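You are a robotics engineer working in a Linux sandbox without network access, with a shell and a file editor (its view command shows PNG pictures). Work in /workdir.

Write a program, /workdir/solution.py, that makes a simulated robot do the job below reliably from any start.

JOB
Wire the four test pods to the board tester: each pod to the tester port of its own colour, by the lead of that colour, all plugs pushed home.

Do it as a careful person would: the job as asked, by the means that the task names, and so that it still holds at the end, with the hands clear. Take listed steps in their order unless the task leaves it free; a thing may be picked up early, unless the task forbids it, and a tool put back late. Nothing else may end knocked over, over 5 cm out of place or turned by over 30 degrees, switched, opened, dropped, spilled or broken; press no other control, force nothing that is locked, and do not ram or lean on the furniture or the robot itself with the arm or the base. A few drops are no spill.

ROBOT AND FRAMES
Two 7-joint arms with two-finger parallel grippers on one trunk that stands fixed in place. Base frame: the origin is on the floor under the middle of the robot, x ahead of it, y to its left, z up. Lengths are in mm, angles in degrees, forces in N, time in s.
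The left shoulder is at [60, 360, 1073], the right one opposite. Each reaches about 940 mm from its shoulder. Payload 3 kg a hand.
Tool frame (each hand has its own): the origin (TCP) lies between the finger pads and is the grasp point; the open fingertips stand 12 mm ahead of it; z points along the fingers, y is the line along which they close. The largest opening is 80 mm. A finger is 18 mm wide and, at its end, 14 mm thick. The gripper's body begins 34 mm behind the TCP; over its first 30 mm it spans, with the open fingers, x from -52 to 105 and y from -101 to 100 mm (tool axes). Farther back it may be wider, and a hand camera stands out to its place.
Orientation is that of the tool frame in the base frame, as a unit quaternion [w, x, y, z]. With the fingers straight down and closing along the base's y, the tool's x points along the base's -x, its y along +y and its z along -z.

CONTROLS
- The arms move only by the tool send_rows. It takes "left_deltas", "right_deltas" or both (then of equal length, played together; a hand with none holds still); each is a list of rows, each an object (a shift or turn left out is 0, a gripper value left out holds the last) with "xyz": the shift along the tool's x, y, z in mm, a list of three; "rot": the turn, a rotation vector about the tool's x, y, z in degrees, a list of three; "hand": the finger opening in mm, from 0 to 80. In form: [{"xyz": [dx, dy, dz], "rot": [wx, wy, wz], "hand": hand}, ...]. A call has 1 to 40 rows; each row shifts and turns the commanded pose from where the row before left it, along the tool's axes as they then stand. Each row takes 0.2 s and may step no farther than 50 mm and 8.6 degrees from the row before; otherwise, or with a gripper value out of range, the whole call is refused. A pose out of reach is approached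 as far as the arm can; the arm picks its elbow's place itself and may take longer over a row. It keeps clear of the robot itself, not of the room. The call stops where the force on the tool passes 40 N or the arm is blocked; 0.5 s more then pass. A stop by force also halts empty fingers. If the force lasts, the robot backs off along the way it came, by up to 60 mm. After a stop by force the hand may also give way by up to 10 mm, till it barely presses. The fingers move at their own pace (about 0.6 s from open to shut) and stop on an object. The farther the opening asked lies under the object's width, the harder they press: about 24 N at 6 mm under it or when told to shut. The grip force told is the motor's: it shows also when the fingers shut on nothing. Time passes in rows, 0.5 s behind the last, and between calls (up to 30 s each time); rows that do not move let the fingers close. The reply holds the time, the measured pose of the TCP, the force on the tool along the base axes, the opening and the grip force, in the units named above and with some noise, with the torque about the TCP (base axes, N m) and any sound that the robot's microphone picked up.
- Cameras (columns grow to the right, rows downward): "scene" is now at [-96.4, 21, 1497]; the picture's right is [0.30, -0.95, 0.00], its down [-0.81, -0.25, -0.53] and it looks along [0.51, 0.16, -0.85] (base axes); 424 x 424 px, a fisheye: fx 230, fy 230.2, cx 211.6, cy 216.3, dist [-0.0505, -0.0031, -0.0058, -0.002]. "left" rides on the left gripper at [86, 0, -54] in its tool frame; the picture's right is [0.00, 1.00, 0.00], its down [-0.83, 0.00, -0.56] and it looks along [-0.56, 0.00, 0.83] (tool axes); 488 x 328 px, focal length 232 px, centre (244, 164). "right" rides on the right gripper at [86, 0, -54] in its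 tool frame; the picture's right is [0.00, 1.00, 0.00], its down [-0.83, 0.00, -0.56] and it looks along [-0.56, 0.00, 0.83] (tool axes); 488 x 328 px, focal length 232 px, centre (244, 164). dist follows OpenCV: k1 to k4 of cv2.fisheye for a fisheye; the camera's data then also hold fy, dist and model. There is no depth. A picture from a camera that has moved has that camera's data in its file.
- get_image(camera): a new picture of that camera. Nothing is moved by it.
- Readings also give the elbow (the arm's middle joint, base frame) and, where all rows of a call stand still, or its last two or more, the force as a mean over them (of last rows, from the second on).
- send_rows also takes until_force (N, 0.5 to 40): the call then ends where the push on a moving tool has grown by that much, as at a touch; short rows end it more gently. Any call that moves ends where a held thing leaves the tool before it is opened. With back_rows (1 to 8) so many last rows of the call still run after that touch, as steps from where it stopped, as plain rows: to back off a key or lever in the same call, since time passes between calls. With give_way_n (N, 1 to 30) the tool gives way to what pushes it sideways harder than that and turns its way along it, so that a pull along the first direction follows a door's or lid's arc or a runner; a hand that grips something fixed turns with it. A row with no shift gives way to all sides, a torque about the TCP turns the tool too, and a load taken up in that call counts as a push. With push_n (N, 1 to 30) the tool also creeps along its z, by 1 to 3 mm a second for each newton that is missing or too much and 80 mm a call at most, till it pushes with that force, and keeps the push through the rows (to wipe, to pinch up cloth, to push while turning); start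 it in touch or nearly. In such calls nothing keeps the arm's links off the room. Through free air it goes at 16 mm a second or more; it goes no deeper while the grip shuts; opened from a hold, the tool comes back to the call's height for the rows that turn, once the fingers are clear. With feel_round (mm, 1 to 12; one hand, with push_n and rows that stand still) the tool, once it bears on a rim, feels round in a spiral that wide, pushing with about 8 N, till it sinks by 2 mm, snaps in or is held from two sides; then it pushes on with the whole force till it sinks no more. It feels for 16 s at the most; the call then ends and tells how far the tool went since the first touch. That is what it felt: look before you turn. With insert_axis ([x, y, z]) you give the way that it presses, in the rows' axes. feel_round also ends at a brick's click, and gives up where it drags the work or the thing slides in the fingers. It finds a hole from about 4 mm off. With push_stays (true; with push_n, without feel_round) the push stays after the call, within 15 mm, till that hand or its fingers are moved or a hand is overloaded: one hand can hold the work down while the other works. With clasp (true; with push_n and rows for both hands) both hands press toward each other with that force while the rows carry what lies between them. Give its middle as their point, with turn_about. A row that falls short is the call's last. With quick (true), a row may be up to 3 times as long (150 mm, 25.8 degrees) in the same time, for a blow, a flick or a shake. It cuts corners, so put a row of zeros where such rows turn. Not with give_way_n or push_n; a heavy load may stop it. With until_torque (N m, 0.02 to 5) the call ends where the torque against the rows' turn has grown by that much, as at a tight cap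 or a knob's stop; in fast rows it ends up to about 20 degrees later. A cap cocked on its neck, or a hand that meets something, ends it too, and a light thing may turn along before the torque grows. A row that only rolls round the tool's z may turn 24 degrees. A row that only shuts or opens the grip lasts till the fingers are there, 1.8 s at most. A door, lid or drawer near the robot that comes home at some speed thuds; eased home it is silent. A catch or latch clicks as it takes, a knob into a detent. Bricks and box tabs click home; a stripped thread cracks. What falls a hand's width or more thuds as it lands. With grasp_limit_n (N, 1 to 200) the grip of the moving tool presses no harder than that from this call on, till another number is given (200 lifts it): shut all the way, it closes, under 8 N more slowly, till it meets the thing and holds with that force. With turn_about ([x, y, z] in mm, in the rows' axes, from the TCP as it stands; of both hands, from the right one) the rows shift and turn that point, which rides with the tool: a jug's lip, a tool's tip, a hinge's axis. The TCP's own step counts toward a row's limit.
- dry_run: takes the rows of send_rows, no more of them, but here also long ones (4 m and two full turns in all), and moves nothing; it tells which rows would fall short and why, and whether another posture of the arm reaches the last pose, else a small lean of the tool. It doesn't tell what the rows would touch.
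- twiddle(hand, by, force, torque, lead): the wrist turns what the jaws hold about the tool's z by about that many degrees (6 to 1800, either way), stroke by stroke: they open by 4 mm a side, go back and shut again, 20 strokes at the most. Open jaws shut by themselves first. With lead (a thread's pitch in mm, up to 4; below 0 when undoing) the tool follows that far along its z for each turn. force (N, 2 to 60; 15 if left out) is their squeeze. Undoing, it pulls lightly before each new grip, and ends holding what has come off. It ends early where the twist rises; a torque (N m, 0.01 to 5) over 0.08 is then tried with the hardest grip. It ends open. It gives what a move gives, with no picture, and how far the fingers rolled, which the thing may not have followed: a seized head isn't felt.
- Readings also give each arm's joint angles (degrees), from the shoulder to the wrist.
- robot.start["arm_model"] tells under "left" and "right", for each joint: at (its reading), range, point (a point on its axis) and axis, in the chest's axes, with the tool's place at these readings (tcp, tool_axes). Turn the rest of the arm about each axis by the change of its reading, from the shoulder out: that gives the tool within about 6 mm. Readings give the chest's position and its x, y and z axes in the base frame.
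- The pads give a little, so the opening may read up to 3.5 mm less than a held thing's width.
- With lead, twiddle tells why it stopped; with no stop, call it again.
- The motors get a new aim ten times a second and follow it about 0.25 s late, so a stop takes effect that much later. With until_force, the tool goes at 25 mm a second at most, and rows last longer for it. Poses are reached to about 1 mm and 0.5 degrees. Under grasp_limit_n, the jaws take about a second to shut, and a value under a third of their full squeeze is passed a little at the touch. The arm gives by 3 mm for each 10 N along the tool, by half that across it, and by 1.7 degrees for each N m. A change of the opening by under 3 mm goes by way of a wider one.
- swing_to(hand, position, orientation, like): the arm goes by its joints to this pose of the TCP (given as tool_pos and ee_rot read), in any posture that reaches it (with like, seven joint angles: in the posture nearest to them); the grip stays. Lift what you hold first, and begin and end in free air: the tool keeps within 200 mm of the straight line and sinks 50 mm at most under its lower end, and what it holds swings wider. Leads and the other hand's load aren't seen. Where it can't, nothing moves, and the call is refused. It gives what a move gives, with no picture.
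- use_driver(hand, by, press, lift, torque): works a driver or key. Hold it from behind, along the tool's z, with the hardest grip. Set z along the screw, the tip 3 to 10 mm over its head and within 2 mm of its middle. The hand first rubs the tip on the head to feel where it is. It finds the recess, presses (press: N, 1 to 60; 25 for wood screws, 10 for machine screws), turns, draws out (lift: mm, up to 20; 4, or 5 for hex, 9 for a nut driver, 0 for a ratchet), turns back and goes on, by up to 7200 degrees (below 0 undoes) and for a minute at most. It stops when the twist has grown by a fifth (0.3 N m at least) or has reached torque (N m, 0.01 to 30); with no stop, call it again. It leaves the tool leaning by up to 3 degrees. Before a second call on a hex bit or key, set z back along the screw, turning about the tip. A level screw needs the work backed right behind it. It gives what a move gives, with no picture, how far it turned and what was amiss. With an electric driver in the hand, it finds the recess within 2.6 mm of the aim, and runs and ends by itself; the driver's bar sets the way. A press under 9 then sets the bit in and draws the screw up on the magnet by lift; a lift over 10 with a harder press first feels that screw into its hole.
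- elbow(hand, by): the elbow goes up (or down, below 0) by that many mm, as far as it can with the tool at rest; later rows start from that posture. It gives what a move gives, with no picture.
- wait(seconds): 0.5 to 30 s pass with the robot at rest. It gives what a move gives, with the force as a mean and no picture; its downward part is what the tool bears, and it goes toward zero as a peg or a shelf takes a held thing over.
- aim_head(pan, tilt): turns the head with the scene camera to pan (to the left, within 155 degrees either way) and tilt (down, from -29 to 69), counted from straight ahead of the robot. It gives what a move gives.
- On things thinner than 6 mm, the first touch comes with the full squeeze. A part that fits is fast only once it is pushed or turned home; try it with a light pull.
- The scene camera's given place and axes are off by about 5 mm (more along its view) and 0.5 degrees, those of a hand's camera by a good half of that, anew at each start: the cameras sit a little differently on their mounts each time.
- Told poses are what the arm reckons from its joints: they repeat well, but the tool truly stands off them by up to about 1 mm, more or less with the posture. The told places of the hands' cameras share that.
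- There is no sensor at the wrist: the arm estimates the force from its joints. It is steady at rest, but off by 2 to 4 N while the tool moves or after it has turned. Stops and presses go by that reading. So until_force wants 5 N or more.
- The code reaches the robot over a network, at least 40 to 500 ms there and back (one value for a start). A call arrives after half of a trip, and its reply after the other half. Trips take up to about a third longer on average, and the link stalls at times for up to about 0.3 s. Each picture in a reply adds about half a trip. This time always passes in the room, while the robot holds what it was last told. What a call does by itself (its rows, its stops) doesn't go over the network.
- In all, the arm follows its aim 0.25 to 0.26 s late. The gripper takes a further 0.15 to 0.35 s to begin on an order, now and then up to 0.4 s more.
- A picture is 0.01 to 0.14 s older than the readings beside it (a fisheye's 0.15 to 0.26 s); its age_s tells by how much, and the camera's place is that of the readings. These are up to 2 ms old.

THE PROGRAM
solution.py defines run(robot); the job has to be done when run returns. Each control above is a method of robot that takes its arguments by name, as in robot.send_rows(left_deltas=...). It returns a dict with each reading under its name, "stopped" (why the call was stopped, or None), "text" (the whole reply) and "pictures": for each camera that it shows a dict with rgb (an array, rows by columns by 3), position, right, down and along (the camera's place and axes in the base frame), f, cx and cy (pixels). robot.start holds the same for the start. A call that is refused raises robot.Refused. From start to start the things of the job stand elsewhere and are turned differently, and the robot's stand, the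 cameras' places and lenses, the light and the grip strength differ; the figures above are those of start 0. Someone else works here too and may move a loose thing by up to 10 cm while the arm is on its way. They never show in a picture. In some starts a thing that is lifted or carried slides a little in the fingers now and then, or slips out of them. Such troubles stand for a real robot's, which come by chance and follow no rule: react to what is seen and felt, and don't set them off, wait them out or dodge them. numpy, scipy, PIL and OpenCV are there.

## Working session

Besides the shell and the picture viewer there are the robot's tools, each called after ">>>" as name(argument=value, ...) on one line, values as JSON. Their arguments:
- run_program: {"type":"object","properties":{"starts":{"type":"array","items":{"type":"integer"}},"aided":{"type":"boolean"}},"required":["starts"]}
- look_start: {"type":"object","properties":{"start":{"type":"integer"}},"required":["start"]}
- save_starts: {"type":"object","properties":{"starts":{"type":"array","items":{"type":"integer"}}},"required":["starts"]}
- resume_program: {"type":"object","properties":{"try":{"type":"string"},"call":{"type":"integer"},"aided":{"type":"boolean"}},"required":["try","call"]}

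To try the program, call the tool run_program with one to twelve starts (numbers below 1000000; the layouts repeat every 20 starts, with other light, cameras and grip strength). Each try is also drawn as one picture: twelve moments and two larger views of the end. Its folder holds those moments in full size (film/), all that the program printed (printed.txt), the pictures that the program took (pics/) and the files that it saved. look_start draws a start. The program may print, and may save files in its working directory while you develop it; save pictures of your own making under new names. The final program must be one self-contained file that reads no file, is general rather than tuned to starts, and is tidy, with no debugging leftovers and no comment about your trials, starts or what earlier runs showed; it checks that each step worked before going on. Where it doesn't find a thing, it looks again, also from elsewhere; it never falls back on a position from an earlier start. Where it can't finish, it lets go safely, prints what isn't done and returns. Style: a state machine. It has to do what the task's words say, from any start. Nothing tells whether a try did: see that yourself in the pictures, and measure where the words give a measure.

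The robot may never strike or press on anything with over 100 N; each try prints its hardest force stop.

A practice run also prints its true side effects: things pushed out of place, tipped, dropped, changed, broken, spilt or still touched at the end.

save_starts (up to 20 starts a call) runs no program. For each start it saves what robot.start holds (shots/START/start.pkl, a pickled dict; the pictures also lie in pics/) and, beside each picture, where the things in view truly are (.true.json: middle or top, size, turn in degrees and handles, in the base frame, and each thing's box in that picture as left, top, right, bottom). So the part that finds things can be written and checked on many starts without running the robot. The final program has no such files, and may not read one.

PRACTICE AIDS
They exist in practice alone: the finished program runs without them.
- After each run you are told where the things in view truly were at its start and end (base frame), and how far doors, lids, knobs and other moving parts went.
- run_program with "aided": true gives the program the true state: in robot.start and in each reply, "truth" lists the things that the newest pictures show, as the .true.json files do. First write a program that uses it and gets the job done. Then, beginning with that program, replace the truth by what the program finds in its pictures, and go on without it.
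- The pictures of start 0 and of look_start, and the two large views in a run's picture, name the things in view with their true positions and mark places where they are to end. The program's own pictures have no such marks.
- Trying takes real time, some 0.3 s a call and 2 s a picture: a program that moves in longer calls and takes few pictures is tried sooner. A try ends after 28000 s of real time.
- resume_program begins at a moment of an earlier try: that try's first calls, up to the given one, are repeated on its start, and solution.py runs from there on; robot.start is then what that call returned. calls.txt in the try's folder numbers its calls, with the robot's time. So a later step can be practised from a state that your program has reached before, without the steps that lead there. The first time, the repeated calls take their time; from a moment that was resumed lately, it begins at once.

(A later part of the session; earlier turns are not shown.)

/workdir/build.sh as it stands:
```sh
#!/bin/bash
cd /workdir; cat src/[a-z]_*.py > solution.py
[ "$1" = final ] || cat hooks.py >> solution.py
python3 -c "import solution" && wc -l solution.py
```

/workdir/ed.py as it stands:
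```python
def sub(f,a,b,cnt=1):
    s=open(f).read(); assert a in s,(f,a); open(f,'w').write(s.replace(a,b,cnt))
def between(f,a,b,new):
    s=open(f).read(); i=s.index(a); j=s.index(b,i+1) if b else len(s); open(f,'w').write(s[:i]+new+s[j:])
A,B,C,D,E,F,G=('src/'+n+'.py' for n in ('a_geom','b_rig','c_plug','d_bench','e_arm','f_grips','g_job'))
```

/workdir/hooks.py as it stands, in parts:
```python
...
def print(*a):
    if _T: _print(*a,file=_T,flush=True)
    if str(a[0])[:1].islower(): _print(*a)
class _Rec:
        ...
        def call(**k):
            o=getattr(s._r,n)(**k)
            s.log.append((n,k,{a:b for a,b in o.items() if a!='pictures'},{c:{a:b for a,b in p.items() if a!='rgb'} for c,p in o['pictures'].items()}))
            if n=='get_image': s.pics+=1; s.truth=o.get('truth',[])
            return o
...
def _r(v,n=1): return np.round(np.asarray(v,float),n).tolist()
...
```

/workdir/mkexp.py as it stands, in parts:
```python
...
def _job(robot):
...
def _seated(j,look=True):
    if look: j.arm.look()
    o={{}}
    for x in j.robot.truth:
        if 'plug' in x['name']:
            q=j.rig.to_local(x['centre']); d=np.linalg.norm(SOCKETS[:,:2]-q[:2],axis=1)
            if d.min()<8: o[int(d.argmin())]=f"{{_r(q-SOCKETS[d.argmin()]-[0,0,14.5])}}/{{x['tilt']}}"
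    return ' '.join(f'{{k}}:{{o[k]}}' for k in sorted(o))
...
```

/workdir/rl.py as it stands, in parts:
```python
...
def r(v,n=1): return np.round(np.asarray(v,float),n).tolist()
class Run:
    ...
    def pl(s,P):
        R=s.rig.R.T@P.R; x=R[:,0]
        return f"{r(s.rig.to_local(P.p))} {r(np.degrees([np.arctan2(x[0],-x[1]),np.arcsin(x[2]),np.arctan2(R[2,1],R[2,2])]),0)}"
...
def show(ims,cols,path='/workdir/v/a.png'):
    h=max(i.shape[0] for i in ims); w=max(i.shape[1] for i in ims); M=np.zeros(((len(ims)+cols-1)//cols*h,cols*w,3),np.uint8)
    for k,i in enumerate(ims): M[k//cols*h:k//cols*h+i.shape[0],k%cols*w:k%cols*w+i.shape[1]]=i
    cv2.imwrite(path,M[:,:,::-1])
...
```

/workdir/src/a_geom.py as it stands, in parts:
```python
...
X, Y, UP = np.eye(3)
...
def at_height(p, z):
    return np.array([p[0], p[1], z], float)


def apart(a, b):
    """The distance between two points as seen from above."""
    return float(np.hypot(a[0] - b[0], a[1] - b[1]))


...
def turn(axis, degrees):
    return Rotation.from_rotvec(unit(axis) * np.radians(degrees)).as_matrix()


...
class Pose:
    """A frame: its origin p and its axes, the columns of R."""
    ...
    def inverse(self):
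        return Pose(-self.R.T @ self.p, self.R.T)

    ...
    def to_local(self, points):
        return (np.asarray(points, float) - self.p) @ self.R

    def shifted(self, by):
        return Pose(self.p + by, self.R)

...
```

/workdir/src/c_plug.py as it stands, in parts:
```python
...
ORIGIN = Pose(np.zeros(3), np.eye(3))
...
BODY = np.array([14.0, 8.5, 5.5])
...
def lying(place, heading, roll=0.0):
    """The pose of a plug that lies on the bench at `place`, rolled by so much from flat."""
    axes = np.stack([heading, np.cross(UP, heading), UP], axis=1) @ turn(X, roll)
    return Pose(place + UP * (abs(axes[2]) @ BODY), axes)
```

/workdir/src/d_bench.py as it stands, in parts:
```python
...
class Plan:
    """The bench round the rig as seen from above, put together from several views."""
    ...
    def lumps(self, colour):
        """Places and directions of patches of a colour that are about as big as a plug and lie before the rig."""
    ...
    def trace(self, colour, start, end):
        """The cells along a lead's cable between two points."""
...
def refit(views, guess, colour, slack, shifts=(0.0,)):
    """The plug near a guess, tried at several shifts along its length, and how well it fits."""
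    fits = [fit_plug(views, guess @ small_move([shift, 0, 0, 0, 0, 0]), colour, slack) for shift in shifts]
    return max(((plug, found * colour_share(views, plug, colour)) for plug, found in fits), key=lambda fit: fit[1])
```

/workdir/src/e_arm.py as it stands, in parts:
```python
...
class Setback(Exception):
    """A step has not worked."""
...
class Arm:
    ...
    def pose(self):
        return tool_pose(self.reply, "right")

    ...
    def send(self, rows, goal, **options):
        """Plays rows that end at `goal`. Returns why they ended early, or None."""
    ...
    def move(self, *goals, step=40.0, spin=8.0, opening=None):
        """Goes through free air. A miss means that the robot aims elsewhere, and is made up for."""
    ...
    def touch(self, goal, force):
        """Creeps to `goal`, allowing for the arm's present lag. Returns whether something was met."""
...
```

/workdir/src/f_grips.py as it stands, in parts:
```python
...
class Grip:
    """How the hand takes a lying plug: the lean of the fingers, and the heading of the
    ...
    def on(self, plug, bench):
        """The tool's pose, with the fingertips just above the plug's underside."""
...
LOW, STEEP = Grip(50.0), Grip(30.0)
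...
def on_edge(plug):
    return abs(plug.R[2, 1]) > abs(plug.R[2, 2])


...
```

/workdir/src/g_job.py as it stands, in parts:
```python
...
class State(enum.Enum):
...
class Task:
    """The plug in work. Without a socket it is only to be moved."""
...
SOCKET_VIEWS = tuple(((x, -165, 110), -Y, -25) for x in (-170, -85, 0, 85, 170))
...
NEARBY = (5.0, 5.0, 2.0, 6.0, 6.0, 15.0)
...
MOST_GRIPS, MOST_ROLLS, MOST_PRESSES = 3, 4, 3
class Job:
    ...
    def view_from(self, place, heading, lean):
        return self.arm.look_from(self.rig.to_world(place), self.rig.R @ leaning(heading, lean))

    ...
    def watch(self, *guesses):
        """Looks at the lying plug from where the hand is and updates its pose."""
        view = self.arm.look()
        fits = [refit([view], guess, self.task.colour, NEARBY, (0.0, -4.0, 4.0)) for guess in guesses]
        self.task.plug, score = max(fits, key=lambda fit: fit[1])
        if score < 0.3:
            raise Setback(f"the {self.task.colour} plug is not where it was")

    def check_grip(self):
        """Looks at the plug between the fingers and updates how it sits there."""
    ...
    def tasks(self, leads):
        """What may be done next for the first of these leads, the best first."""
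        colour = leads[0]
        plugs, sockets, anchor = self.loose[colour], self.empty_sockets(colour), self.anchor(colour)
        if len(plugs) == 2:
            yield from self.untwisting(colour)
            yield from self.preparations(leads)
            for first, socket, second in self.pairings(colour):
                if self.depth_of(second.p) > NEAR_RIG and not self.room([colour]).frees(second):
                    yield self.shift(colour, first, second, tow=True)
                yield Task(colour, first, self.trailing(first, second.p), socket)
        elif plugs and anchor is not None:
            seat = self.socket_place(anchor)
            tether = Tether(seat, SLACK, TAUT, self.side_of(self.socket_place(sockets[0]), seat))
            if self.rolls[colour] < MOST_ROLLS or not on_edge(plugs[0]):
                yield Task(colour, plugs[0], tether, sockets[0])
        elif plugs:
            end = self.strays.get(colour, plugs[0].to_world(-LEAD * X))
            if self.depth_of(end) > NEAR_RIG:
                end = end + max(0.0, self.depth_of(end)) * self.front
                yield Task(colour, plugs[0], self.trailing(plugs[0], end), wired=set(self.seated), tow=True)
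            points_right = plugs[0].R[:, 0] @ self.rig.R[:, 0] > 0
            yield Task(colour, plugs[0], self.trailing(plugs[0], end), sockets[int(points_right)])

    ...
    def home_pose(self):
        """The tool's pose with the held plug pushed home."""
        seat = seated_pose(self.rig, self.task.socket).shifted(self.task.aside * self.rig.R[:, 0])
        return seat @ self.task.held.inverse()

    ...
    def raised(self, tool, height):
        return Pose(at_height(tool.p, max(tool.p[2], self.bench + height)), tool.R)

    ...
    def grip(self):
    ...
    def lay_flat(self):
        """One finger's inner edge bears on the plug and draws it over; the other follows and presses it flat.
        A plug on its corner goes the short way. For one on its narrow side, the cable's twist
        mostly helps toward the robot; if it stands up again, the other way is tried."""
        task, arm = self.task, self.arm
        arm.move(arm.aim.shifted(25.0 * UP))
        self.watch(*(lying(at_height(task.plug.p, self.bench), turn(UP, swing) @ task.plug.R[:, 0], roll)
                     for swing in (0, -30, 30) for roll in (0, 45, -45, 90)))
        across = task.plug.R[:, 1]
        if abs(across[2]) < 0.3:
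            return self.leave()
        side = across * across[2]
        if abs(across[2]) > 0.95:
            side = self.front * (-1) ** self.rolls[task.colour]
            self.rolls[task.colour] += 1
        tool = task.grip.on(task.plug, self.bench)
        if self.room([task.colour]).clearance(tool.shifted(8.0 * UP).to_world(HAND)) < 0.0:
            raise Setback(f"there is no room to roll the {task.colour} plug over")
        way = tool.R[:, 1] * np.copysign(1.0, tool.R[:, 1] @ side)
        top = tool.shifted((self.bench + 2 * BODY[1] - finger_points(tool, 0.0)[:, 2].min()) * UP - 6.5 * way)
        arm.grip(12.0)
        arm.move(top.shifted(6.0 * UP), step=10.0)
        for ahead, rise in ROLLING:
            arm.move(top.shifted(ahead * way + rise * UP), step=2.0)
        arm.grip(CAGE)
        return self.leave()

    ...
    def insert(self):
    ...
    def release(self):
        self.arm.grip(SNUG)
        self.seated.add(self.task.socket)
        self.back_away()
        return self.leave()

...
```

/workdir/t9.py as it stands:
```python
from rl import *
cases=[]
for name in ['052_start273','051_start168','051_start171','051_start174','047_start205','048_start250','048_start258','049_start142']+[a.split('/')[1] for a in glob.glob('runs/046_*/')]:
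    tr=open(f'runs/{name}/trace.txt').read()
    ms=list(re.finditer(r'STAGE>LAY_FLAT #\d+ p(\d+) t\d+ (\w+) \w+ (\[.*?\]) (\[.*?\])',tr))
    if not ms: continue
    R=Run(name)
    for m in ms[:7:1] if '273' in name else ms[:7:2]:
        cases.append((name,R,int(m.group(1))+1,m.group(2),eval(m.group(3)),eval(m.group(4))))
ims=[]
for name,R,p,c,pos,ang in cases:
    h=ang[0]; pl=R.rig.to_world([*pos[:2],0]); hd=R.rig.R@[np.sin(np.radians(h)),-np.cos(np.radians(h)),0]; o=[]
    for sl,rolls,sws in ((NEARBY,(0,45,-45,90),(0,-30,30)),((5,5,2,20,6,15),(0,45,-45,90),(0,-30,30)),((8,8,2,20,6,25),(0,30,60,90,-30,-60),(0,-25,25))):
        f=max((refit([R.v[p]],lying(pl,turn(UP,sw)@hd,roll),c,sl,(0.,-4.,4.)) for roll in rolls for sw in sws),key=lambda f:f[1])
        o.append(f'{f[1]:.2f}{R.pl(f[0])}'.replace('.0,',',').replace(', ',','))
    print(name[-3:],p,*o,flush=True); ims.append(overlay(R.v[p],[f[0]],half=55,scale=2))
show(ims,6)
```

View /workdir/v/a.png

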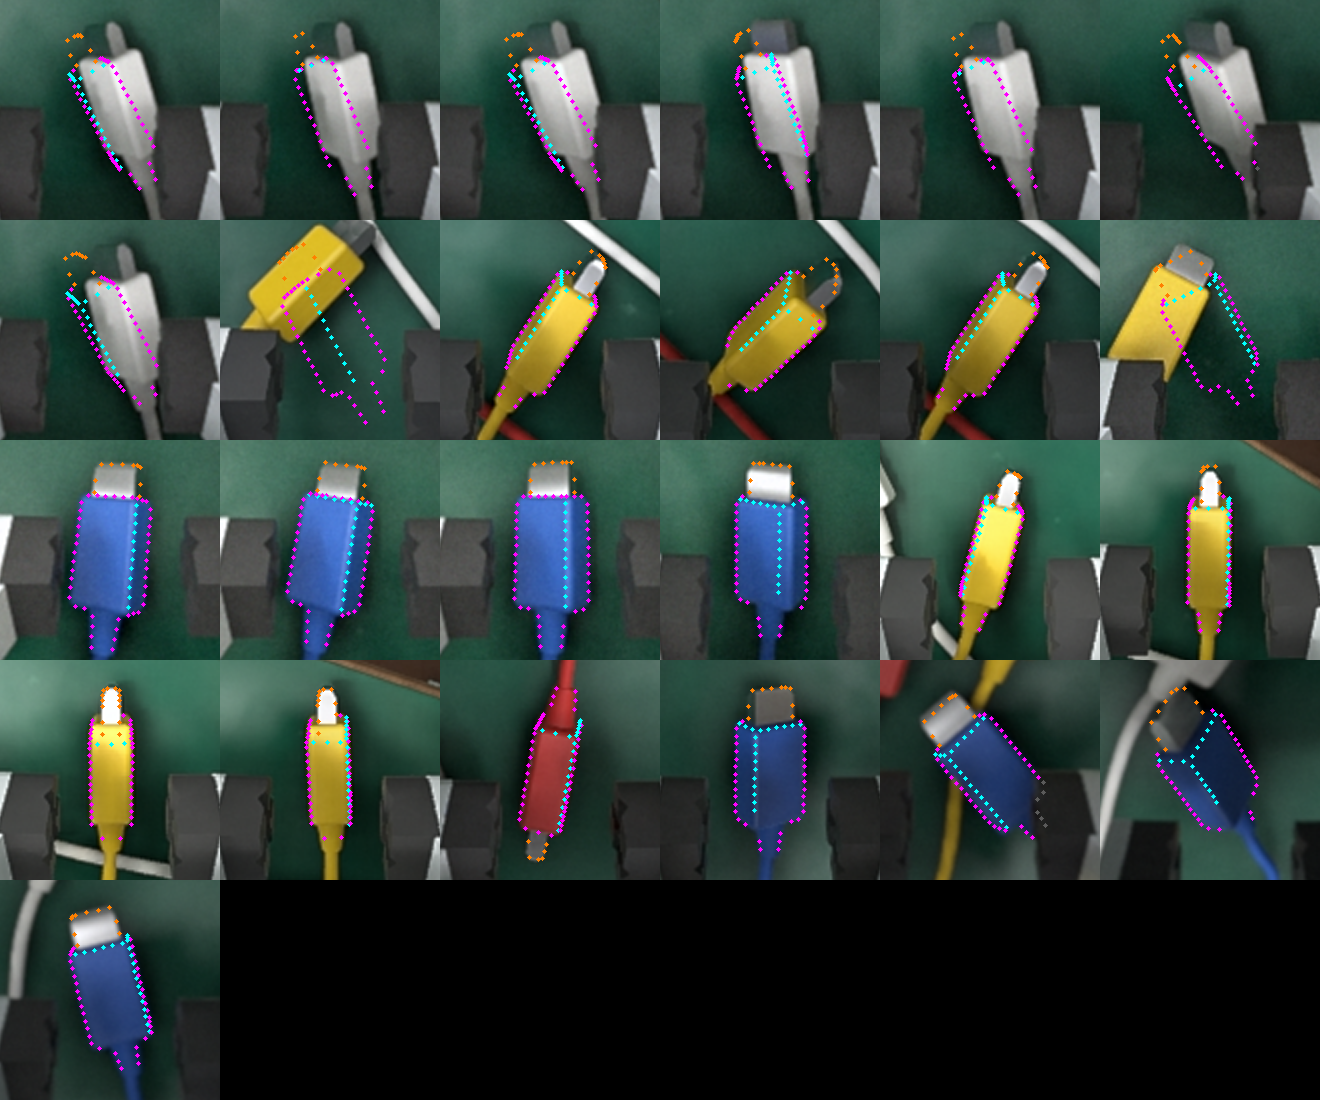

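```bash
cd /workdir && python3 - <<'E'
s=open('t9.py').read()
i=s.index("    for sl,rolls,sws"); j=s.index("    print(name[-3:]")
s=s[:i]+'''    v=R.v[p]; seeds=[(at_height(q,pl[2]),d*np.sign(d@hd)) for q,d in Plan([v],R.rig,10.0).lumps(c) if apart(q,pl)<30]
    o.append(len(seeds))
    for sl,rolls in ((NEARBY,(0,45,-45,90)),((5,5,2,12,6,15),(0,45,-45,90))):
        f=max((refit([v],lying(q,d,roll),c,sl,(0.,-4.,4.)) for roll in rolls for q,d in seeds+[(pl,hd)]),key=lambda f:f[1])
        o.append(f'{f[1]:.2f}{R.pl(f[0])}'.replace('.0,',',').replace(', ',','))
'''+s[j:]
open('t9.py','w').write(s)
E
OMP_NUM_THREADS=1 python3 t9.py
```

```text
273 91 1 0.12[183.2,-173.9,8.8] [45,-8,93.0] 0.12[183.2,-173.9,9.0] [44,-4,95.0]
273 96 1 0.14[179.1,-179.6,9.4] [44,-8,91.0] 0.13[179,-179.6,9.3] [44,-4,94.0]
273 101 1 0.15[163.7,-168.8,8.6] [60,-8,90.0] 0.13[160.9,-167.3,8.5] [58,5,95.0]
273 106 1 0.30[171.4,-167.4,6.3] [65,6,95.0] 0.35[166.1,-163.9,8.2] [75,6,95.0]
273 111 1 0.15[161.4,-169.5,8.6] [66,-6,90.0] 0.15[161.5,-169.6,8.9] [66,-5,91.0]
273 116 1 0.68[163.6,-176.5,11.0] [71,-4,-49.0] 0.67[163.1,-176.4,11.3] [71,-2,-50.0]
273 121 1 0.12[161.8,-168.3,8.6] [55,-8,89.0] 0.13[161.8,-168.2,8.4] [56,-8,90.0]
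168 63 1 0.79[125.8,-161,8.6] [15,0,-47.0] 0.82[125.7,-161,9.2] [15,1,-48.0]
168 73 1 0.77[101.9,-161.6,8.0] [13,1,90.0] 0.76[101.9,-161.6,7.9] [13,1,90.0]
168 83 1 0.74[90.7,-160.6,8.0] [12,-0,89.0] 0.73[90.7,-160.6,8.1] [12,-0,89.0]
168 93 1 0.75[83.9,-160,7.4] [8,-0,90.0] 0.76[83.9,-160.1,7.5] [8,-0,90.0]
171 101 1 0.11[283.2,-166.7,7.8] [58,-5,89.0] 0.11[283.1,-166.5,8.2] [58,-3,87.0]
174 119 1 0.67[273,-166.1,7.9] [56,3,-37.0] 0.67[273.1,-166.1,7.6] [56,3,-36.0]
174 129 1 0.71[249.3,-158.3,8.2] [58,0,-39.0] 0.71[249.3,-158.3,8.0] [58,1,-39.0]
174 139 1 0.70[235.7,-152.1,8.5] [60,1,-38.0] 0.69[235.6,-152.1,8.5] [60,1,-38.0]
174 149 1 0.69[248.1,-120.9,9.0] [68,-2,-44.0] 0.69[247.9,-120.9,7.9] [68,-1,-35.0]
250 56 1 0.71[-2.5,-169.8,7.1] [48,-5,91.0] 0.72[-2.3,-169.9,7.3] [48,-3,90.0]
250 66 1 0.79[-17.1,-182.2,10.6] [32,3,90.0] 0.79[-17.1,-182.1,10.5] [32,3,90.0]
250 76 1 0.74[-12.2,-170.8,10.4] [26,5,91.0] 0.74[-12.2,-170.7,10.4] [26,5,91.0]
250 86 1 0.79[-16,-186.4,8.9] [20,-1,90.0] 0.79[-16,-186.4,8.9] [20,-1,90.0]
258 87 1 0.78[6.1,-137.3,7.5] [51,-2,89.0] 0.76[6.3,-137.4,7.2] [51,-2,88.0]
258 141 1 0.76[-52.3,-128.2,8.5] [-82,-1,38.0] 0.75[-52.2,-128.2,8.0] [-82,-1,37.0]
142 65 1 0.43[-136.2,-81.2,6.8] [-36,-2,-2.0] 0.44[-136.1,-81.2,6.7] [-36,-2,-4.0]
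142 146 1 0.35[-50.8,-145,10.4] [-32,3,43.0] 0.31[-50.5,-144.5,9.9] [-32,2,47.0]
142 156 1 0.57[-39.9,-137.3,6.3] [-51,1,-1.0] 0.57[-39.9,-137.3,6.4] [-51,1,-1.0]
```

View /workdir/v/a.png

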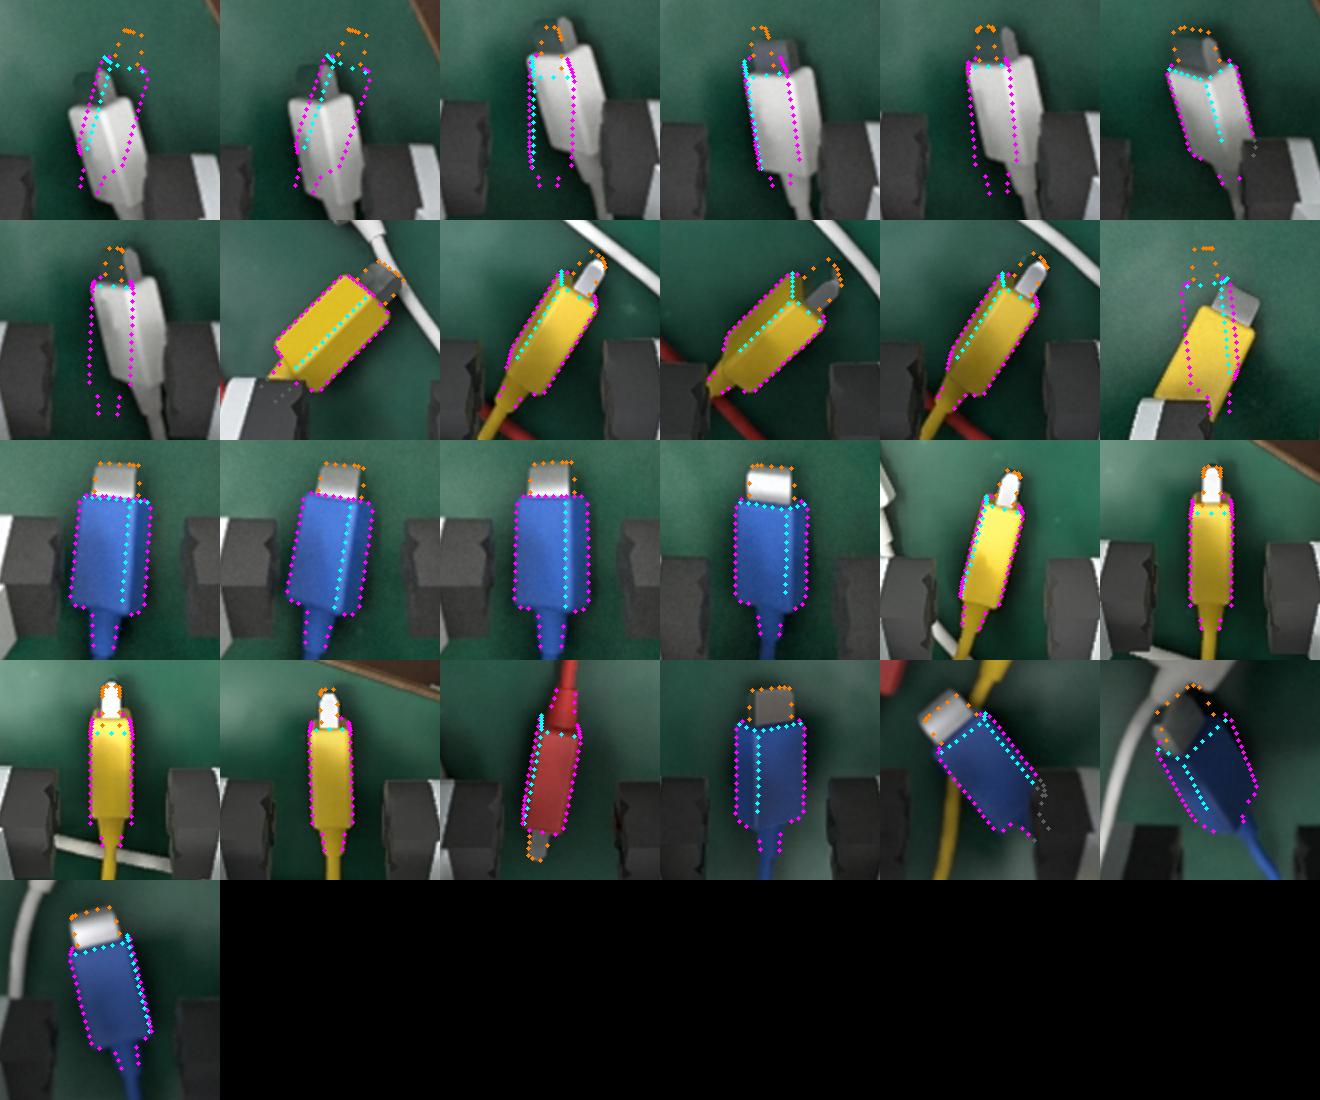

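```bash
cd /workdir && python3 - <<'E'
s=open('t9.py').read()
i=s.index("    v=R.v[p]; seeds"); j=s.index("    print(name[-3:]")
s=s[:i]+'''    v=R.v[p]; t0=time.time()
    for sh,sws in (((0,-6,6),(0,-25,25)),):
        f=max((refit([v],lying(pl+a*np.cross(UP,hd),turn(UP,sw)@hd,roll),c,NEARBY,(0.,-4.,4.)) for roll in (0,45,-45,90) for a in sh for sw in sws),key=lambda f:f[1])
        o.append(f'{f[1]:.2f}{R.pl(f[0])}'.replace('.0,',',').replace(', ',','))
    o.append(round(time.time()-t0,1))
'''+s[j:]
s=s.replace('show(ims,6)','show(ims[:12],6)')
open('t9.py','w').write(s)
E
OMP_NUM_THREADS=1 python3 t9.py
```

```text
273 91 0.66[173.2,-168.4,7.9] [77,1,-48.0] 2.8
273 96 0.61[170,-174,6.7] [73,-4,-49.0] 2.7
273 101 0.66[161.5,-174.4,8.2] [76,-1,-45.0] 2.7
273 106 0.63[163,-167.2,10.7] [76,-3,-45.0] 2.7
273 111 0.63[159.6,-174,7.9] [73,-3,-44.0] 2.7
273 116 0.68[162.9,-176.3,11.0] [71,-2,-49.0] 2.7
273 121 0.60[159.2,-173.8,7.7] [70,-3,-47.0] 2.6
168 63 0.02[111.1,-155.3,9.1] [84,10,88.0] 2.6
168 73 0.77[101.7,-161.4,7.5] [13,1,90.0] 2.8
168 83 0.47[89.8,-155.6,8.2] [23,21,88.0] 2.7
168 93 0.76[83.8,-160,7.1] [8,0,90.0] 2.8
171 101 0.06[268.1,-164.6,5.3] [53,-0,1.0] 2.8
174 119 0.66[273,-166.1,7.5] [56,3,-37.0] 2.9
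174 129 0.69[249.2,-158.3,7.8] [57,-2,-39.0] 2.5
174 139 0.70[235.7,-152.1,8.5] [60,1,-38.0] 2.5
174 149 0.70[247.5,-120.8,6.8] [68,-2,-36.0] 2.7
250 56 0.72[-2.7,-169.7,6.5] [47,-4,91.0] 3.2
250 66 0.79[-17.1,-182.2,10.6] [32,3,90.0] 2.9
250 76 0.74[-12.2,-170.8,10.4] [26,5,91.0] 3.0
250 86 0.76[-16.3,-185.5,9.1] [20,0,90.0] 3.0
258 87 0.79[5.7,-137.1,8.5] [51,-3,89.0] 2.7
258 141 0.76[-52.3,-128.2,8.5] [-82,-1,38.0] 3.9
142 65 0.48[-136.2,-81.3,6.8] [-35,-3,-3.0] 3.1
142 146 0.49[-48.9,-143.1,9.2] [-24,-0,47.0] 2.9
142 156 0.58[-39.7,-137.3,6.0] [-51,0,-1.0] 2.7
```

```bash
cd /workdir && cat > e11.py <<'E'
from ed import *
sub(G,'''        self.watch(*(lying(at_height(task.plug.p, self.bench), turn(UP, swing) @ task.plug.R[:, 0], roll)
                     for swing in (0, -30, 30) for roll in (0, 45, -45, 90)))
''','''        self.rolls[task.colour] += 1
        place, heading = at_height(task.plug.p, self.bench), task.plug.R[:, 0]
        self.watch(*(lying(place + aside * np.cross(UP, heading), turn(UP, swing) @ heading, roll)
                     for aside, swing, roll in itertools.product((0, -6, 6), range(-40, 41, 20), (0, 45, -45, 90))))
''')
sub(G,'''            side = self.front * (-1) ** self.rolls[task.colour]
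            self.rolls[task.colour] += 1
''','''            side = self.front if self.rolls[task.colour] % 2 else -self.front
''')
sub(G,'if self.rolls[colour] < MOST_ROLLS or not on_edge(plugs[0]):','if self.rolls[colour] + on_edge(plugs[0]) <= MOST_ROLLS:')
sub(G,'''        self.seated.add(self.task.socket)
''','''        self.seated.add(self.task.socket)
        self.rolls[self.task.colour] = 0
''')
E
python3 e11.py && ./build.sh; cat > t10.py <<'E'
import glob,re,sys,numpy as np
rows=[]
for f in sorted(glob.glob('runs/04[6-9]_*/trace.txt')+glob.glob('runs/05[1-9]_*/trace.txt')):
    L=open(f).read().split('\n'); col=None; first=True
    for i,l in enumerate(L):
        m=re.match(r'CHOOSE>GRIP #\d+ p\d+ t\d+ (\w+) (\w+)',l)
        if m: col=m.groups(); first=True
        if 'feel_round' in l:
            held=[x for x in L[max(0,i-8):i] if 'held p' in x]; h=re.search(r'p(\d+) \[(.*?)\] tcp in plug (\[.*?\]) lean (\S+) w (\S+)',held[-1])
            t=L[i-1]; ok='snap' in l
            rows.append((col[1],ok,first,float(h.group(4)),*eval(h.group(3)),float(h.group(2))))
            if not ok: print(f[5:8],f[14:17],*col,'1st' if first else '2nd','p'+h.group(1),h.group(2),h.group(3),h.group(4),'off',re.search(r'off (\[.*?\])',t).group(1),'T' if 'TOUCH' in t else '-','->',re.search(r'at (\[.*?\])',l).group(1),re.search(r'F (\[.*?\])',l).group(1).replace('.0',''))
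            first=False
for s in '01234567':
    a=np.array([r[1:] for r in rows if r[0]==s and r[2]],float); print(s,len(a),'miss',int((1-a[:,0]).sum()),'lean,tcp,score',np.round(a[:,2:].mean(0),1),np.round(a[:,2:].std(0),1))
E
python3 t10.py
```

```text
1710 solution.py
046 209 red 3 1st p58 0.59 [-4.3, -0.6, 11.8] 50.4 off [-0.6, 1.0, 23.1] T -> [-16.3, -5.2, 53.5] [0, -2, 1]
046 210 red 0 1st p71 0.42 [-8.6, 1.0, 10.7] 49.1 off [-0.5, 0.9, 3.9] T -> [-191.2, -9.9, 52.3] [-3, -0, 7]
046 210 red 0 2nd p72 0.35 [-10.3, 0.9, 11.0] 49.2 off [-0.5, 0.3, 0.7] - -> [-190.9, -18.4, 46.4] [-1, -1, 3]
047 230 white 4 1st p79 0.51 [-4.5, 0.1, 11.2] 49.8 off [4.3, 2.0, 26.6] T -> [18.3, -8.9, 61.1] [-0, 0, -0]
047 230 white 4 2nd p80 0.5 [-4.6, 0.1, 11.4] 50.1 off [1.6, 0.3, 21.9] T -> [20.0, -9.6, 60.0] [0, -1, 3]
047 230 white 4 1st p87 0.51 [-6.2, 0.2, 12.5] 49.3 off [2.5, 0.5, 18.1] T -> [20.3, -8.0, 57.8] [-2, -0, 1]
047 230 white 4 2nd p88 0.47 [-6.2, 0.2, 12.5] 49.3 off [3.0, 1.2, 19.5] T -> [15.8, 0.9, 57.1] [1, 0, 2]
048 258 red 0 1st p63 0.68 [-5.3, 0.2, 13.3] 49.5 off [-0.2, -0.7, -0.5] - -> [-190.4, -14.8, 36.9] [2, -0, 3]
049 142 white 4 1st p170 0.44 [-5.2, 0.1, 9.7] 50.0 off [-1.1, 1.6, 28.0] T -> [16.4, -3.2, 62.9] [-0, -1, 3]
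049 142 white 4 2nd p171 0.39 [-5.3, 0.2, 9.7] 50.0 off [1.8, 1.0, 23.1] T -> [18.4, -0.9, 67.7] [-1, -1, 7]
049 142 white 4 1st p185 0.42 [-6.2, 0.1, 11.0] 50.2 off [0.6, 1.4, 20.7] T -> [13.3, -3.9, 56.1] [1, 3, 2]
049 150 yellow 1 1st p62 0.44 [-7.9, 0.3, 9.5] 49.9 off [1.0, 1.4, 3.6] T -> [-128.0, -17.5, 45.2] [0, -1, 0]
049 150 yellow 1 2nd p63 0.45 [-7.7, 0.4, 9.6] 49.8 off [-0.4, 0.3, 3.3] T -> [-128.3, -17.8, 45.2] [-1, 1, 1]
049 151 blue 6 1st p25 0.51 [-7.8, 0.7, 11.4] 50.6 off [1.0, -0.0, -1.2] - -> [134.0, -20.5, 37.4] [-7, 8, 4]
049 155 white 4 1st p92 0.45 [-4.7, -0.0, 11.4] 50.8 off [2.2, 2.1, 24.8] T -> [19.7, -4.6, 60.8] [-1, -1, -0]
051 162 yellow 5 1st p61 0.51 [-2.8, -1.0, 11.7] 51.3 off [-0.6, 1.2, 4.4] T -> [47.6, -0.1, 47.5] [-1, -1, 1]
051 162 yellow 5 2nd p62 0.48 [-1.4, -1.0, 11.7] 51.6 off [-0.2, 0.1, 5.1] T -> [48.0, 4.5, 48.8] [-3, 5, 7]
051 171 yellow 5 1st p112 0.48 [-5.3, 0.5, 8.2] 51.5 off [1.9, 0.7, 1.2] - -> [47.6, -4.6, 50.1] [0, 1, -1]
051 171 yellow 5 2nd p113 0.45 [-4.0, 0.5, 8.3] 51.8 off [0.6, 1.1, 2.5] - -> [48.4, -3.1, 49.5] [2, -1, 0]
051 172 yellow 5 1st p20 0.4 [-12.4, -0.3, 11.8] 49.5 off [0.0, 0.5, 0.7] - -> [45.8, -1.7, 55.1] [0, 1, 6]
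052 270 white 4 1st p83 0.51 [-4.8, 0.6, 11.3] 48.6 off [2.9, -1.1, 21.8] T -> [16.8, -7.5, 59.1] [1, -1, -1]
052 270 white 4 2nd p84 0.49 [-4.8, 0.6, 11.4] 48.7 off [1.3, -0.3, 20.8] T -> [16.3, -8.3, 57.8] [-2, 0, 2]
052 273 white 7 1st p85 0.47 [-5.0, -0.7, 10.4] 50.2 off [1.5, -1.2, 4.8] T -> [191.1, -23.0, 43.5] [-2, 2, 9]
052 273 white 7 2nd p86 0.3 [-8.3, -0.6, 10.5] 50.5 off [0.4, 0.4, 0.3] - -> [180.2, -10.4, 44.1] [-0, 1, 7]
0 62 miss 2 lean,tcp,score [49.9 -6.3 -0.  12.   0.7] [0.5 0.8 0.6 0.8 0.1]
1 64 miss 1 lean,tcp,score [50.3 -6.2  0.  11.1  0.6] [0.8 0.8 0.6 1.1 0.1]
2 64 miss 0 lean,tcp,score [50.1 -5.9 -0.  11.7  0.7] [0.8 1.  0.6 0.9 0.1]
3 61 miss 1 lean,tcp,score [50.2 -6.  -0.1 11.7  0.6] [1.  1.1 0.6 0.8 0.1]
4 67 miss 6 lean,tcp,score [50.1 -5.3  0.1 10.8  0.5] [0.9 0.9 0.6 0.7 0.1]
5 65 miss 3 lean,tcp,score [50.8 -6.3  0.  11.6  0.6] [1.7 1.6 0.6 1.  0.1]
6 62 miss 1 lean,tcp,score [50.1 -6.5 -0.1 11.5  0.6] [1.  1.2 0.6 0.8 0.1]
7 62 miss 1 lean,tcp,score [50.  -6.4  0.1 11.2  0.6] [0.6 1.2 0.6 0.8 0.1]
```

```bash
cd /workdir && cat > t11.py <<'E'
from rl import *
ims=[]
for name,ps in (('052_start270',(82,83,84)),('047_start230',(78,79,80))):
    R=Run(name)
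    for p in ps: ims.append(cv2.resize(R.v[p].rgb.clip(0,255).astype(np.uint8)[40:300,104:384],None,fx=1.6,fy=1.6,interpolation=cv2.INTER_CUBIC)[::-1,::-1])
    for i in range(R.call[ps[1]]-3,R.call[ps[2]]+4):
        n,k,o,_=R.log[i]
        if n=='send_rows': print(i+1,[x for x in k if x!='right_deltas'],len(k['right_deltas']),r(R.rig.to_local(o['right_tool_pos'])),r(np.array(o['right_contact_force'])@R.rig.R,0),o['time_s'],o['text'].split('\n')[0][:150] if 'feel_round' in k else '', [x for x in o if 'feel' in x or 'sank' in x or 'touch' in x])
show(ims,3)
E
python3 t11.py
```

```text
313 [] 7 [18.2, -2.7, 72.5] [-1.0, -3.0, -3.0] 553.2  []
315 [] 3 [17.8, -2.9, 65.9] [-4.0, -4.0, 15.0] 555.2  []
316 ['until_force'] 5 [18.5, -2.7, 66.4] [-3.0, -1.0, 1.0] 556.6  []
317 ['push_n', 'feel_round', 'insert_axis'] 2 [16.8, -7.5, 59.1] [1.0, -1.0, -1.0] 565.9 time_s: 565.9 ['the right tool went since the first touch']
318 [] 3 [17.4, -7.5, 70.8] [1.0, -1.0, -4.0] 567.3  []
320 [] 3 [17.4, -2.6, 65.1] [-1.0, -4.0, 11.0] 569.3  []
321 ['until_force'] 5 [17.5, -2.5, 66.2] [-1.0, -2.0, 6.0] 570.6  []
322 ['push_n', 'feel_round', 'insert_axis'] 2 [16.3, -8.3, 57.8] [-2.0, 0.0, 2.0] 581.0 time_s: 581.0 ['the right tool went since the first touch']
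323 [] 3 [16.6, -8.5, 72.4] [-1.0, 0.0, -1.0] 582.4  []
295 [] 7 [15.7, -1.5, 70.7] [-2.0, 4.0, 3.0] 510.4  []
297 [] 3 [18.0, -1.1, 68.2] [1.0, 1.0, 23.0] 512.1  []
298 ['until_force'] 6 [18.2, -1.2, 68.4] [0.0, 0.0, 2.0] 513.4  []
299 ['push_n', 'feel_round', 'insert_axis'] 2 [18.3, -8.9, 61.1] [-0.0, 0.0, -0.0] 528.6 time_s: 528.6 ['the right tool went since the first touch']
300 [] 3 [17.7, -9.0, 70.7] [-1.0, 1.0, -2.0] 529.9  []
302 [] 4 [16.7, -2.3, 65.7] [1.0, -7.0, 12.0] 531.9  []
303 ['until_force'] 5 [16.9, -2.1, 66.5] [1.0, -2.0, 3.0] 533.2  []
304 ['push_n', 'feel_round', 'insert_axis'] 2 [20.0, -9.6, 60.0] [0.0, -1.0, 3.0] 548.8 time_s: 548.8 ['the right tool went since the first touch']
305 [] 3 [20.1, -9.2, 71.2] [-0.0, 1.0, -1.0] 550.1  []
```

View /workdir/v/a.png

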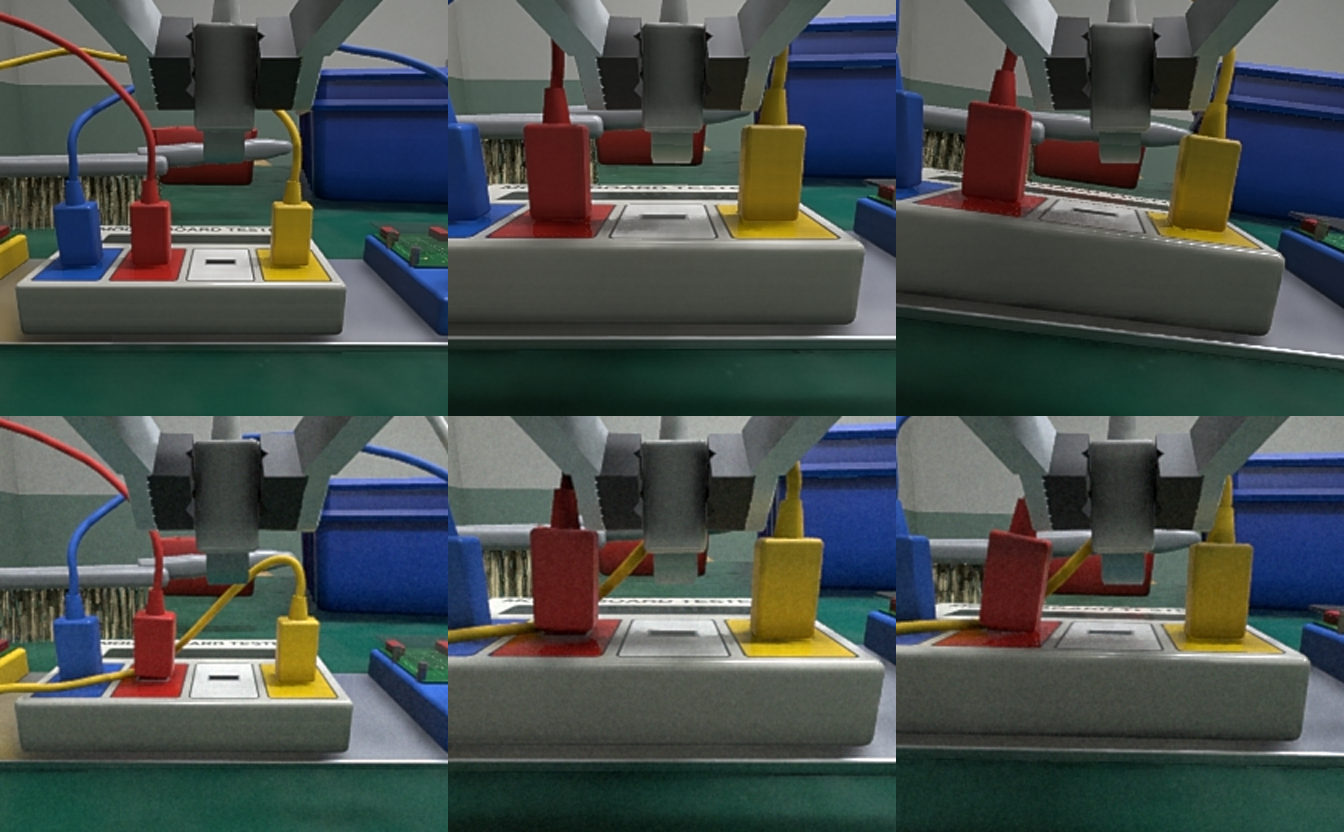

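```bash
cd /workdir && cat > e12.py <<'E'
from ed import *
between(G,'    def insert(self):','    def release(self):','''    def insert(self):
        """Where a finger has landed on a neighbouring plug and been felt past it, the
        next go begins from down there; after any other miss the grip is looked at anew."""
        task, arm = self.task, self.arm
        self.check_grip()
        home = self.home_pose()
        arm.snapped = False
        for _ in range(3):
            arm.move(home.shifted(12.0 * UP), step=7.0)
            arm.touch(home.shifted(5.0 * UP), 7.0)
            on_neighbour = arm.pose.p[2] > home.p[2] + 15.0
            arm.send([{}] * 2, None, push_n=22.0, feel_round=4.0, insert_axis=(-UP @ arm.aim.R).tolist())
            arm.aim = arm.pose
            if arm.snapped:
                return State.RELEASE
            if not on_neighbour:
                break
        task.misses += 1
        arm.move(self.raised(arm.aim, home.p[2] - self.bench + 25.0), step=7.0)
        if task.misses > 1:
            raise Setback(f"the {task.colour} plug has not snapped in")
        return State.INSERT

''')
E
python3 e12.py && ./build.sh; grep -h -B1 "feel_round" runs/04[6-9]_*/trace.txt runs/05[12]_*/trace.txt | grep -A1 -E "off \[[^,]*, [^,]*, (1[2-9]|2)[0-9]?\.[0-9]\] " | grep -v "^--" | paste - - | grep -E "off \[[^,]*, [^,]*, (1[2-9]|2[0-9])\." | awk '{print ($0 ~ /snap/) ? "snap" : "miss"}' | sort | uniq -c
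cat > body.py <<'E'
def exp(robot):
    j=_job(robot); j.seated={0,1,2,3,5,6}; j.lead='white'
    held=LOW.on(ORIGIN,-BODY[2]).inverse()
    j.task=Task('white',None,None,4,grip=LOW,held=held)
    print('s',_seated(j))
    st=State.INSERT
    try:
        while st is State.INSERT: st=j.insert()
        j.release(); j.arm.grip(80.0); j.view_from(*SOCKET_VIEWS[2]); print('s',_seated(j,False))
    except Setback as e: print('x',e)
    for n,k,o,p in robot.log:
        if n=='send_rows': print('c',[x for x in k if x!='right_deltas'],_r(j.rig.to_local(o['right_tool_pos'])),_r(np.array(o['right_contact_force'])@j.rig.R,0),o.get('heard',''))
E
python3 mkexp.py 052_start270 body.py
```

```text
1716 solution.py
     11 miss
      5 snap
```

>>> resume_program(try="052_start270", call=313, aided=true)

```text
start 270: the program ran to its end; ended at 578 s after 12 calls; force stops 0; side effects: none; picture: runs/053_start270/film.png
truly, at the start (base frame, mm): white lead middle [458.0, -70.0, 763.0]; white plug middle [341.0, 54.0, 765.0], turned -137.0 degrees; white plug middle [575.0, -194.0, 765.0], turned -137.0 degrees; red lead middle [512.0, -65.0, 763.0]; red plug middle [396.0, 60.0, 765.0], turned -137.0 degrees; red plug middle [627.0, -191.0, 765.0], turned -137.0 degrees; yellow lead middle [595.0, -63.0, 763.0]; yellow plug middle [510.0, 85.0, 765.0], turned -155.0 degrees; yellow plug middle [696.0, -199.0, 765.0], turned -142.0 degrees; blue lead middle [486.0, 44.0, 763.0]; blue plug middle [365.0, 163.0, 765.0], turned -133.0 degrees; blue plug middle [611.0, -70.0, 766.0], turned -130.0 degrees; hand brush middle [686.0, 234.0, 799.0], turned 143.0 degrees; scorched mouse shell middle [905.0, -85.0, 774.0], turned 107.0 degrees
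truly, at the end (base frame, mm): white lead middle [625.0, -43.0, 807.0]; white plug middle [606.0, 53.0, 803.0], turned -44.0 degrees; red lead middle [519.0, 157.0, 880.0]; red plug middle [454.0, 192.0, 797.0], turned -45.0 degrees; red plug middle [581.0, 77.0, 804.0], turned 134.0 degrees; yellow lead middle [582.0, 115.0, 866.0]; yellow plug middle [495.0, 152.0, 797.0], turned -45.0 degrees; yellow plug middle [630.0, 28.0, 804.0], turned 136.0 degrees; blue lead middle [642.0, 52.0, 870.0]; blue plug middle [559.0, 97.0, 803.0], turned -46.0 degrees; blue plug middle [681.0, -36.0, 797.0], turned 135.0 degrees; hand brush middle [686.0, 234.0, 799.0], turned 143.0 degrees; scorched mouse shell middle [905.0, -85.0, 774.0], turned 107.0 degrees
s 0:[0.1, -0.6, -0.2]/1 1:[-0.7, 0.2, -0.2]/4 2:[-0.5, -2.4, -0.2]/3 3:[0.0, -1.0, -0.2]/2 4:[2.7, -1.7, 25.8]/1 5:[-0.3, -1.0, -0.2]/1 6:[-0.2, -1.1, -0.2]/1
s 0:[0.1, -0.6, -0.2]/1 1:[-0.7, 0.2, -0.2]/4 2:[-0.5, -2.4, -0.2]/3 3:[-2.8, -1.0, 0.8]/8 4:[-0.2, -0.3, -0.2]/2 5:[2.5, -1.0, 0.8]/8 6:[-0.2, -1.1, -0.2]/1
c [] [16.5, -2.2, 66.5] [-2.0, -5.0, 14.0] 
c ['until_force'] [16.0, -2.0, 66.2] [-1.0, 1.0, -2.0] 
c ['push_n', 'feel_round', 'insert_axis'] [16.0, -1.6, 45.7] [-2.0, -0.0, 2.0] snap
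c ['grasp_limit_n'] [16.5, -1.5, 45.2] [-2.0, -1.0, -1.0] 
c [] [16.2, -39.4, 48.2] [-2.0, -0.0, -0.0] 
c [] [16.1, -100.0, 94.9] [-2.0, 1.0, -2.0] 
c ['grasp_limit_n'] [16.0, -99.9, 94.8] [-2.0, -0.0, -2.0] 
c [] [0.0, -64.3, 96.7] [-0.0, -2.0, -0.0]
```

```bash
cd /workdir && cat > body.py <<'E'
def exp(robot):
    j=_job(robot); j.seated={0,1,2,3,5,6}; j.lead='white'
    lean,tcp=(48.6,[-4.8,0.6,11.3]) if j.rig.p[0]<620 else (49.8,[-4.5,0.1,11.2])
    held=Pose(np.array(tcp),Grip(lean).on(ORIGIN,-BODY[2]).R).inverse()
    j.task=Task('white',None,None,4,grip=LOW,held=held)
    print('s',_seated(j)); j.check_grip=lambda:None
    try:
        st=j.insert(); print('state',st)
        if st is State.RELEASE: j.release(); j.arm.grip(80.0); j.view_from(*SOCKET_VIEWS[2]); print('s',_seated(j,False))
    except Setback as e: print('x',e)
    for n,k,o,p in robot.log:
        if n=='send_rows': print('c',[x for x in k if x!='right_deltas'],_r(j.rig.to_local(o['right_tool_pos'])),_r(np.array(o['right_contact_force'])@j.rig.R,0),o.get('heard',''))
E
python3 mkexp.py 052_start270 body.py
```

```text
(no output)
```

>>> resume_program(try="052_start270", call=317, aided=true)

```text
start 270: the program ran to its end; ended at 609 s after 14 calls; force stops 0; side effects: none; picture: runs/054_start270/film.png
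truly, at the start (base frame, mm): white lead middle [458.0, -70.0, 763.0]; white plug middle [341.0, 54.0, 765.0], turned -137.0 degrees; white plug middle [575.0, -194.0, 765.0], turned -137.0 degrees; red lead middle [512.0, -65.0, 763.0]; red plug middle [396.0, 60.0, 765.0], turned -137.0 degrees; red plug middle [627.0, -191.0, 765.0], turned -137.0 degrees; yellow lead middle [595.0, -63.0, 763.0]; yellow plug middle [510.0, 85.0, 765.0], turned -155.0 degrees; yellow plug middle [696.0, -199.0, 765.0], turned -142.0 degrees; blue lead middle [486.0, 44.0, 763.0]; blue plug middle [365.0, 163.0, 765.0], turned -133.0 degrees; blue plug middle [611.0, -70.0, 766.0], turned -130.0 degrees; hand brush middle [686.0, 234.0, 799.0], turned 143.0 degrees; scorched mouse shell middle [905.0, -85.0, 774.0], turned 107.0 degrees
truly, at the end (base frame, mm): white lead middle [627.0, -44.0, 805.0]; white plug middle [606.0, 52.0, 803.0], turned -46.0 degrees; red lead middle [519.0, 156.0, 880.0]; red plug middle [454.0, 192.0, 797.0], turned -45.0 degrees; red plug middle [581.0, 77.0, 804.0], turned 133.0 degrees; yellow lead middle [583.0, 113.0, 866.0]; yellow plug middle [495.0, 151.0, 797.0], turned -45.0 degrees; yellow plug middle [631.0, 28.0, 805.0], turned 135.0 degrees; blue lead middle [642.0, 52.0, 870.0]; blue plug middle [560.0, 97.0, 803.0], turned -46.0 degrees; blue plug middle [681.0, -36.0, 797.0], turned 135.0 degrees; hand brush middle [686.0, 234.0, 799.0], turned 143.0 degrees; scorched mouse shell middle [905.0, -85.0, 774.0], turned 107.0 degrees
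s 0:[0.1, -0.6, -0.2]/1 1:[-0.7, 0.2, -0.2]/4 2:[-0.5, -2.4, -0.2]/3 3:[0.0, -1.0, -0.2]/2 4:[1.3, -5.9, 12.8]/8 5:[-0.3, -1.0, -1.2]/0 6:[-0.2, -1.1, -0.2]/1
state State.RELEASE
s 0:[0.1, -0.6, -0.2]/1 1:[0.1, -0.5, -0.2]/3 2:[0.2, -1.7, -0.2]/2 3:[-2.8, -1.0, 0.8]/6 4:[0.5, -1.0, -0.2]/2 5:[3.2, -0.3, 1.8]/11 6:[-0.2, -1.1, -0.2]/1
c [] [17.5, -3.3, 63.1] [-1.0, -5.0, 7.0] 
c ['until_force'] [17.8, -2.9, 64.5] [-1.0, -1.0, 3.0] 
c ['push_n', 'feel_round', 'insert_axis'] [19.0, -11.4, 56.6] [-0.0, -0.0, 0.0] 
c [] [17.0, -3.4, 61.4] [1.0, -7.0, 6.0] 
c ['until_force'] [16.4, -3.2, 62.3] [-1.0, -1.0, 5.0] 
c ['push_n', 'feel_round', 'insert_axis'] [16.3, -2.0, 46.2] [-1.0, 2.0, 1.0] snap
c ['grasp_limit_n'] [16.3, -2.0, 46.2] [0.0, 2.0, 1.0] 
c [] [16.6, -39.9, 48.7] [-0.0, 2.0, 1.0] 
c [] [16.6, -100.5, 94.2] [0.0, 3.0, -0.0] 
c ['grasp_limit_n'] [16.7, -100.4, 94.1] [0.0, 3.0, 0.0] 
c [] [1.0, -64.3, 97.2] [-1.0, -0.0, 0.0]
```

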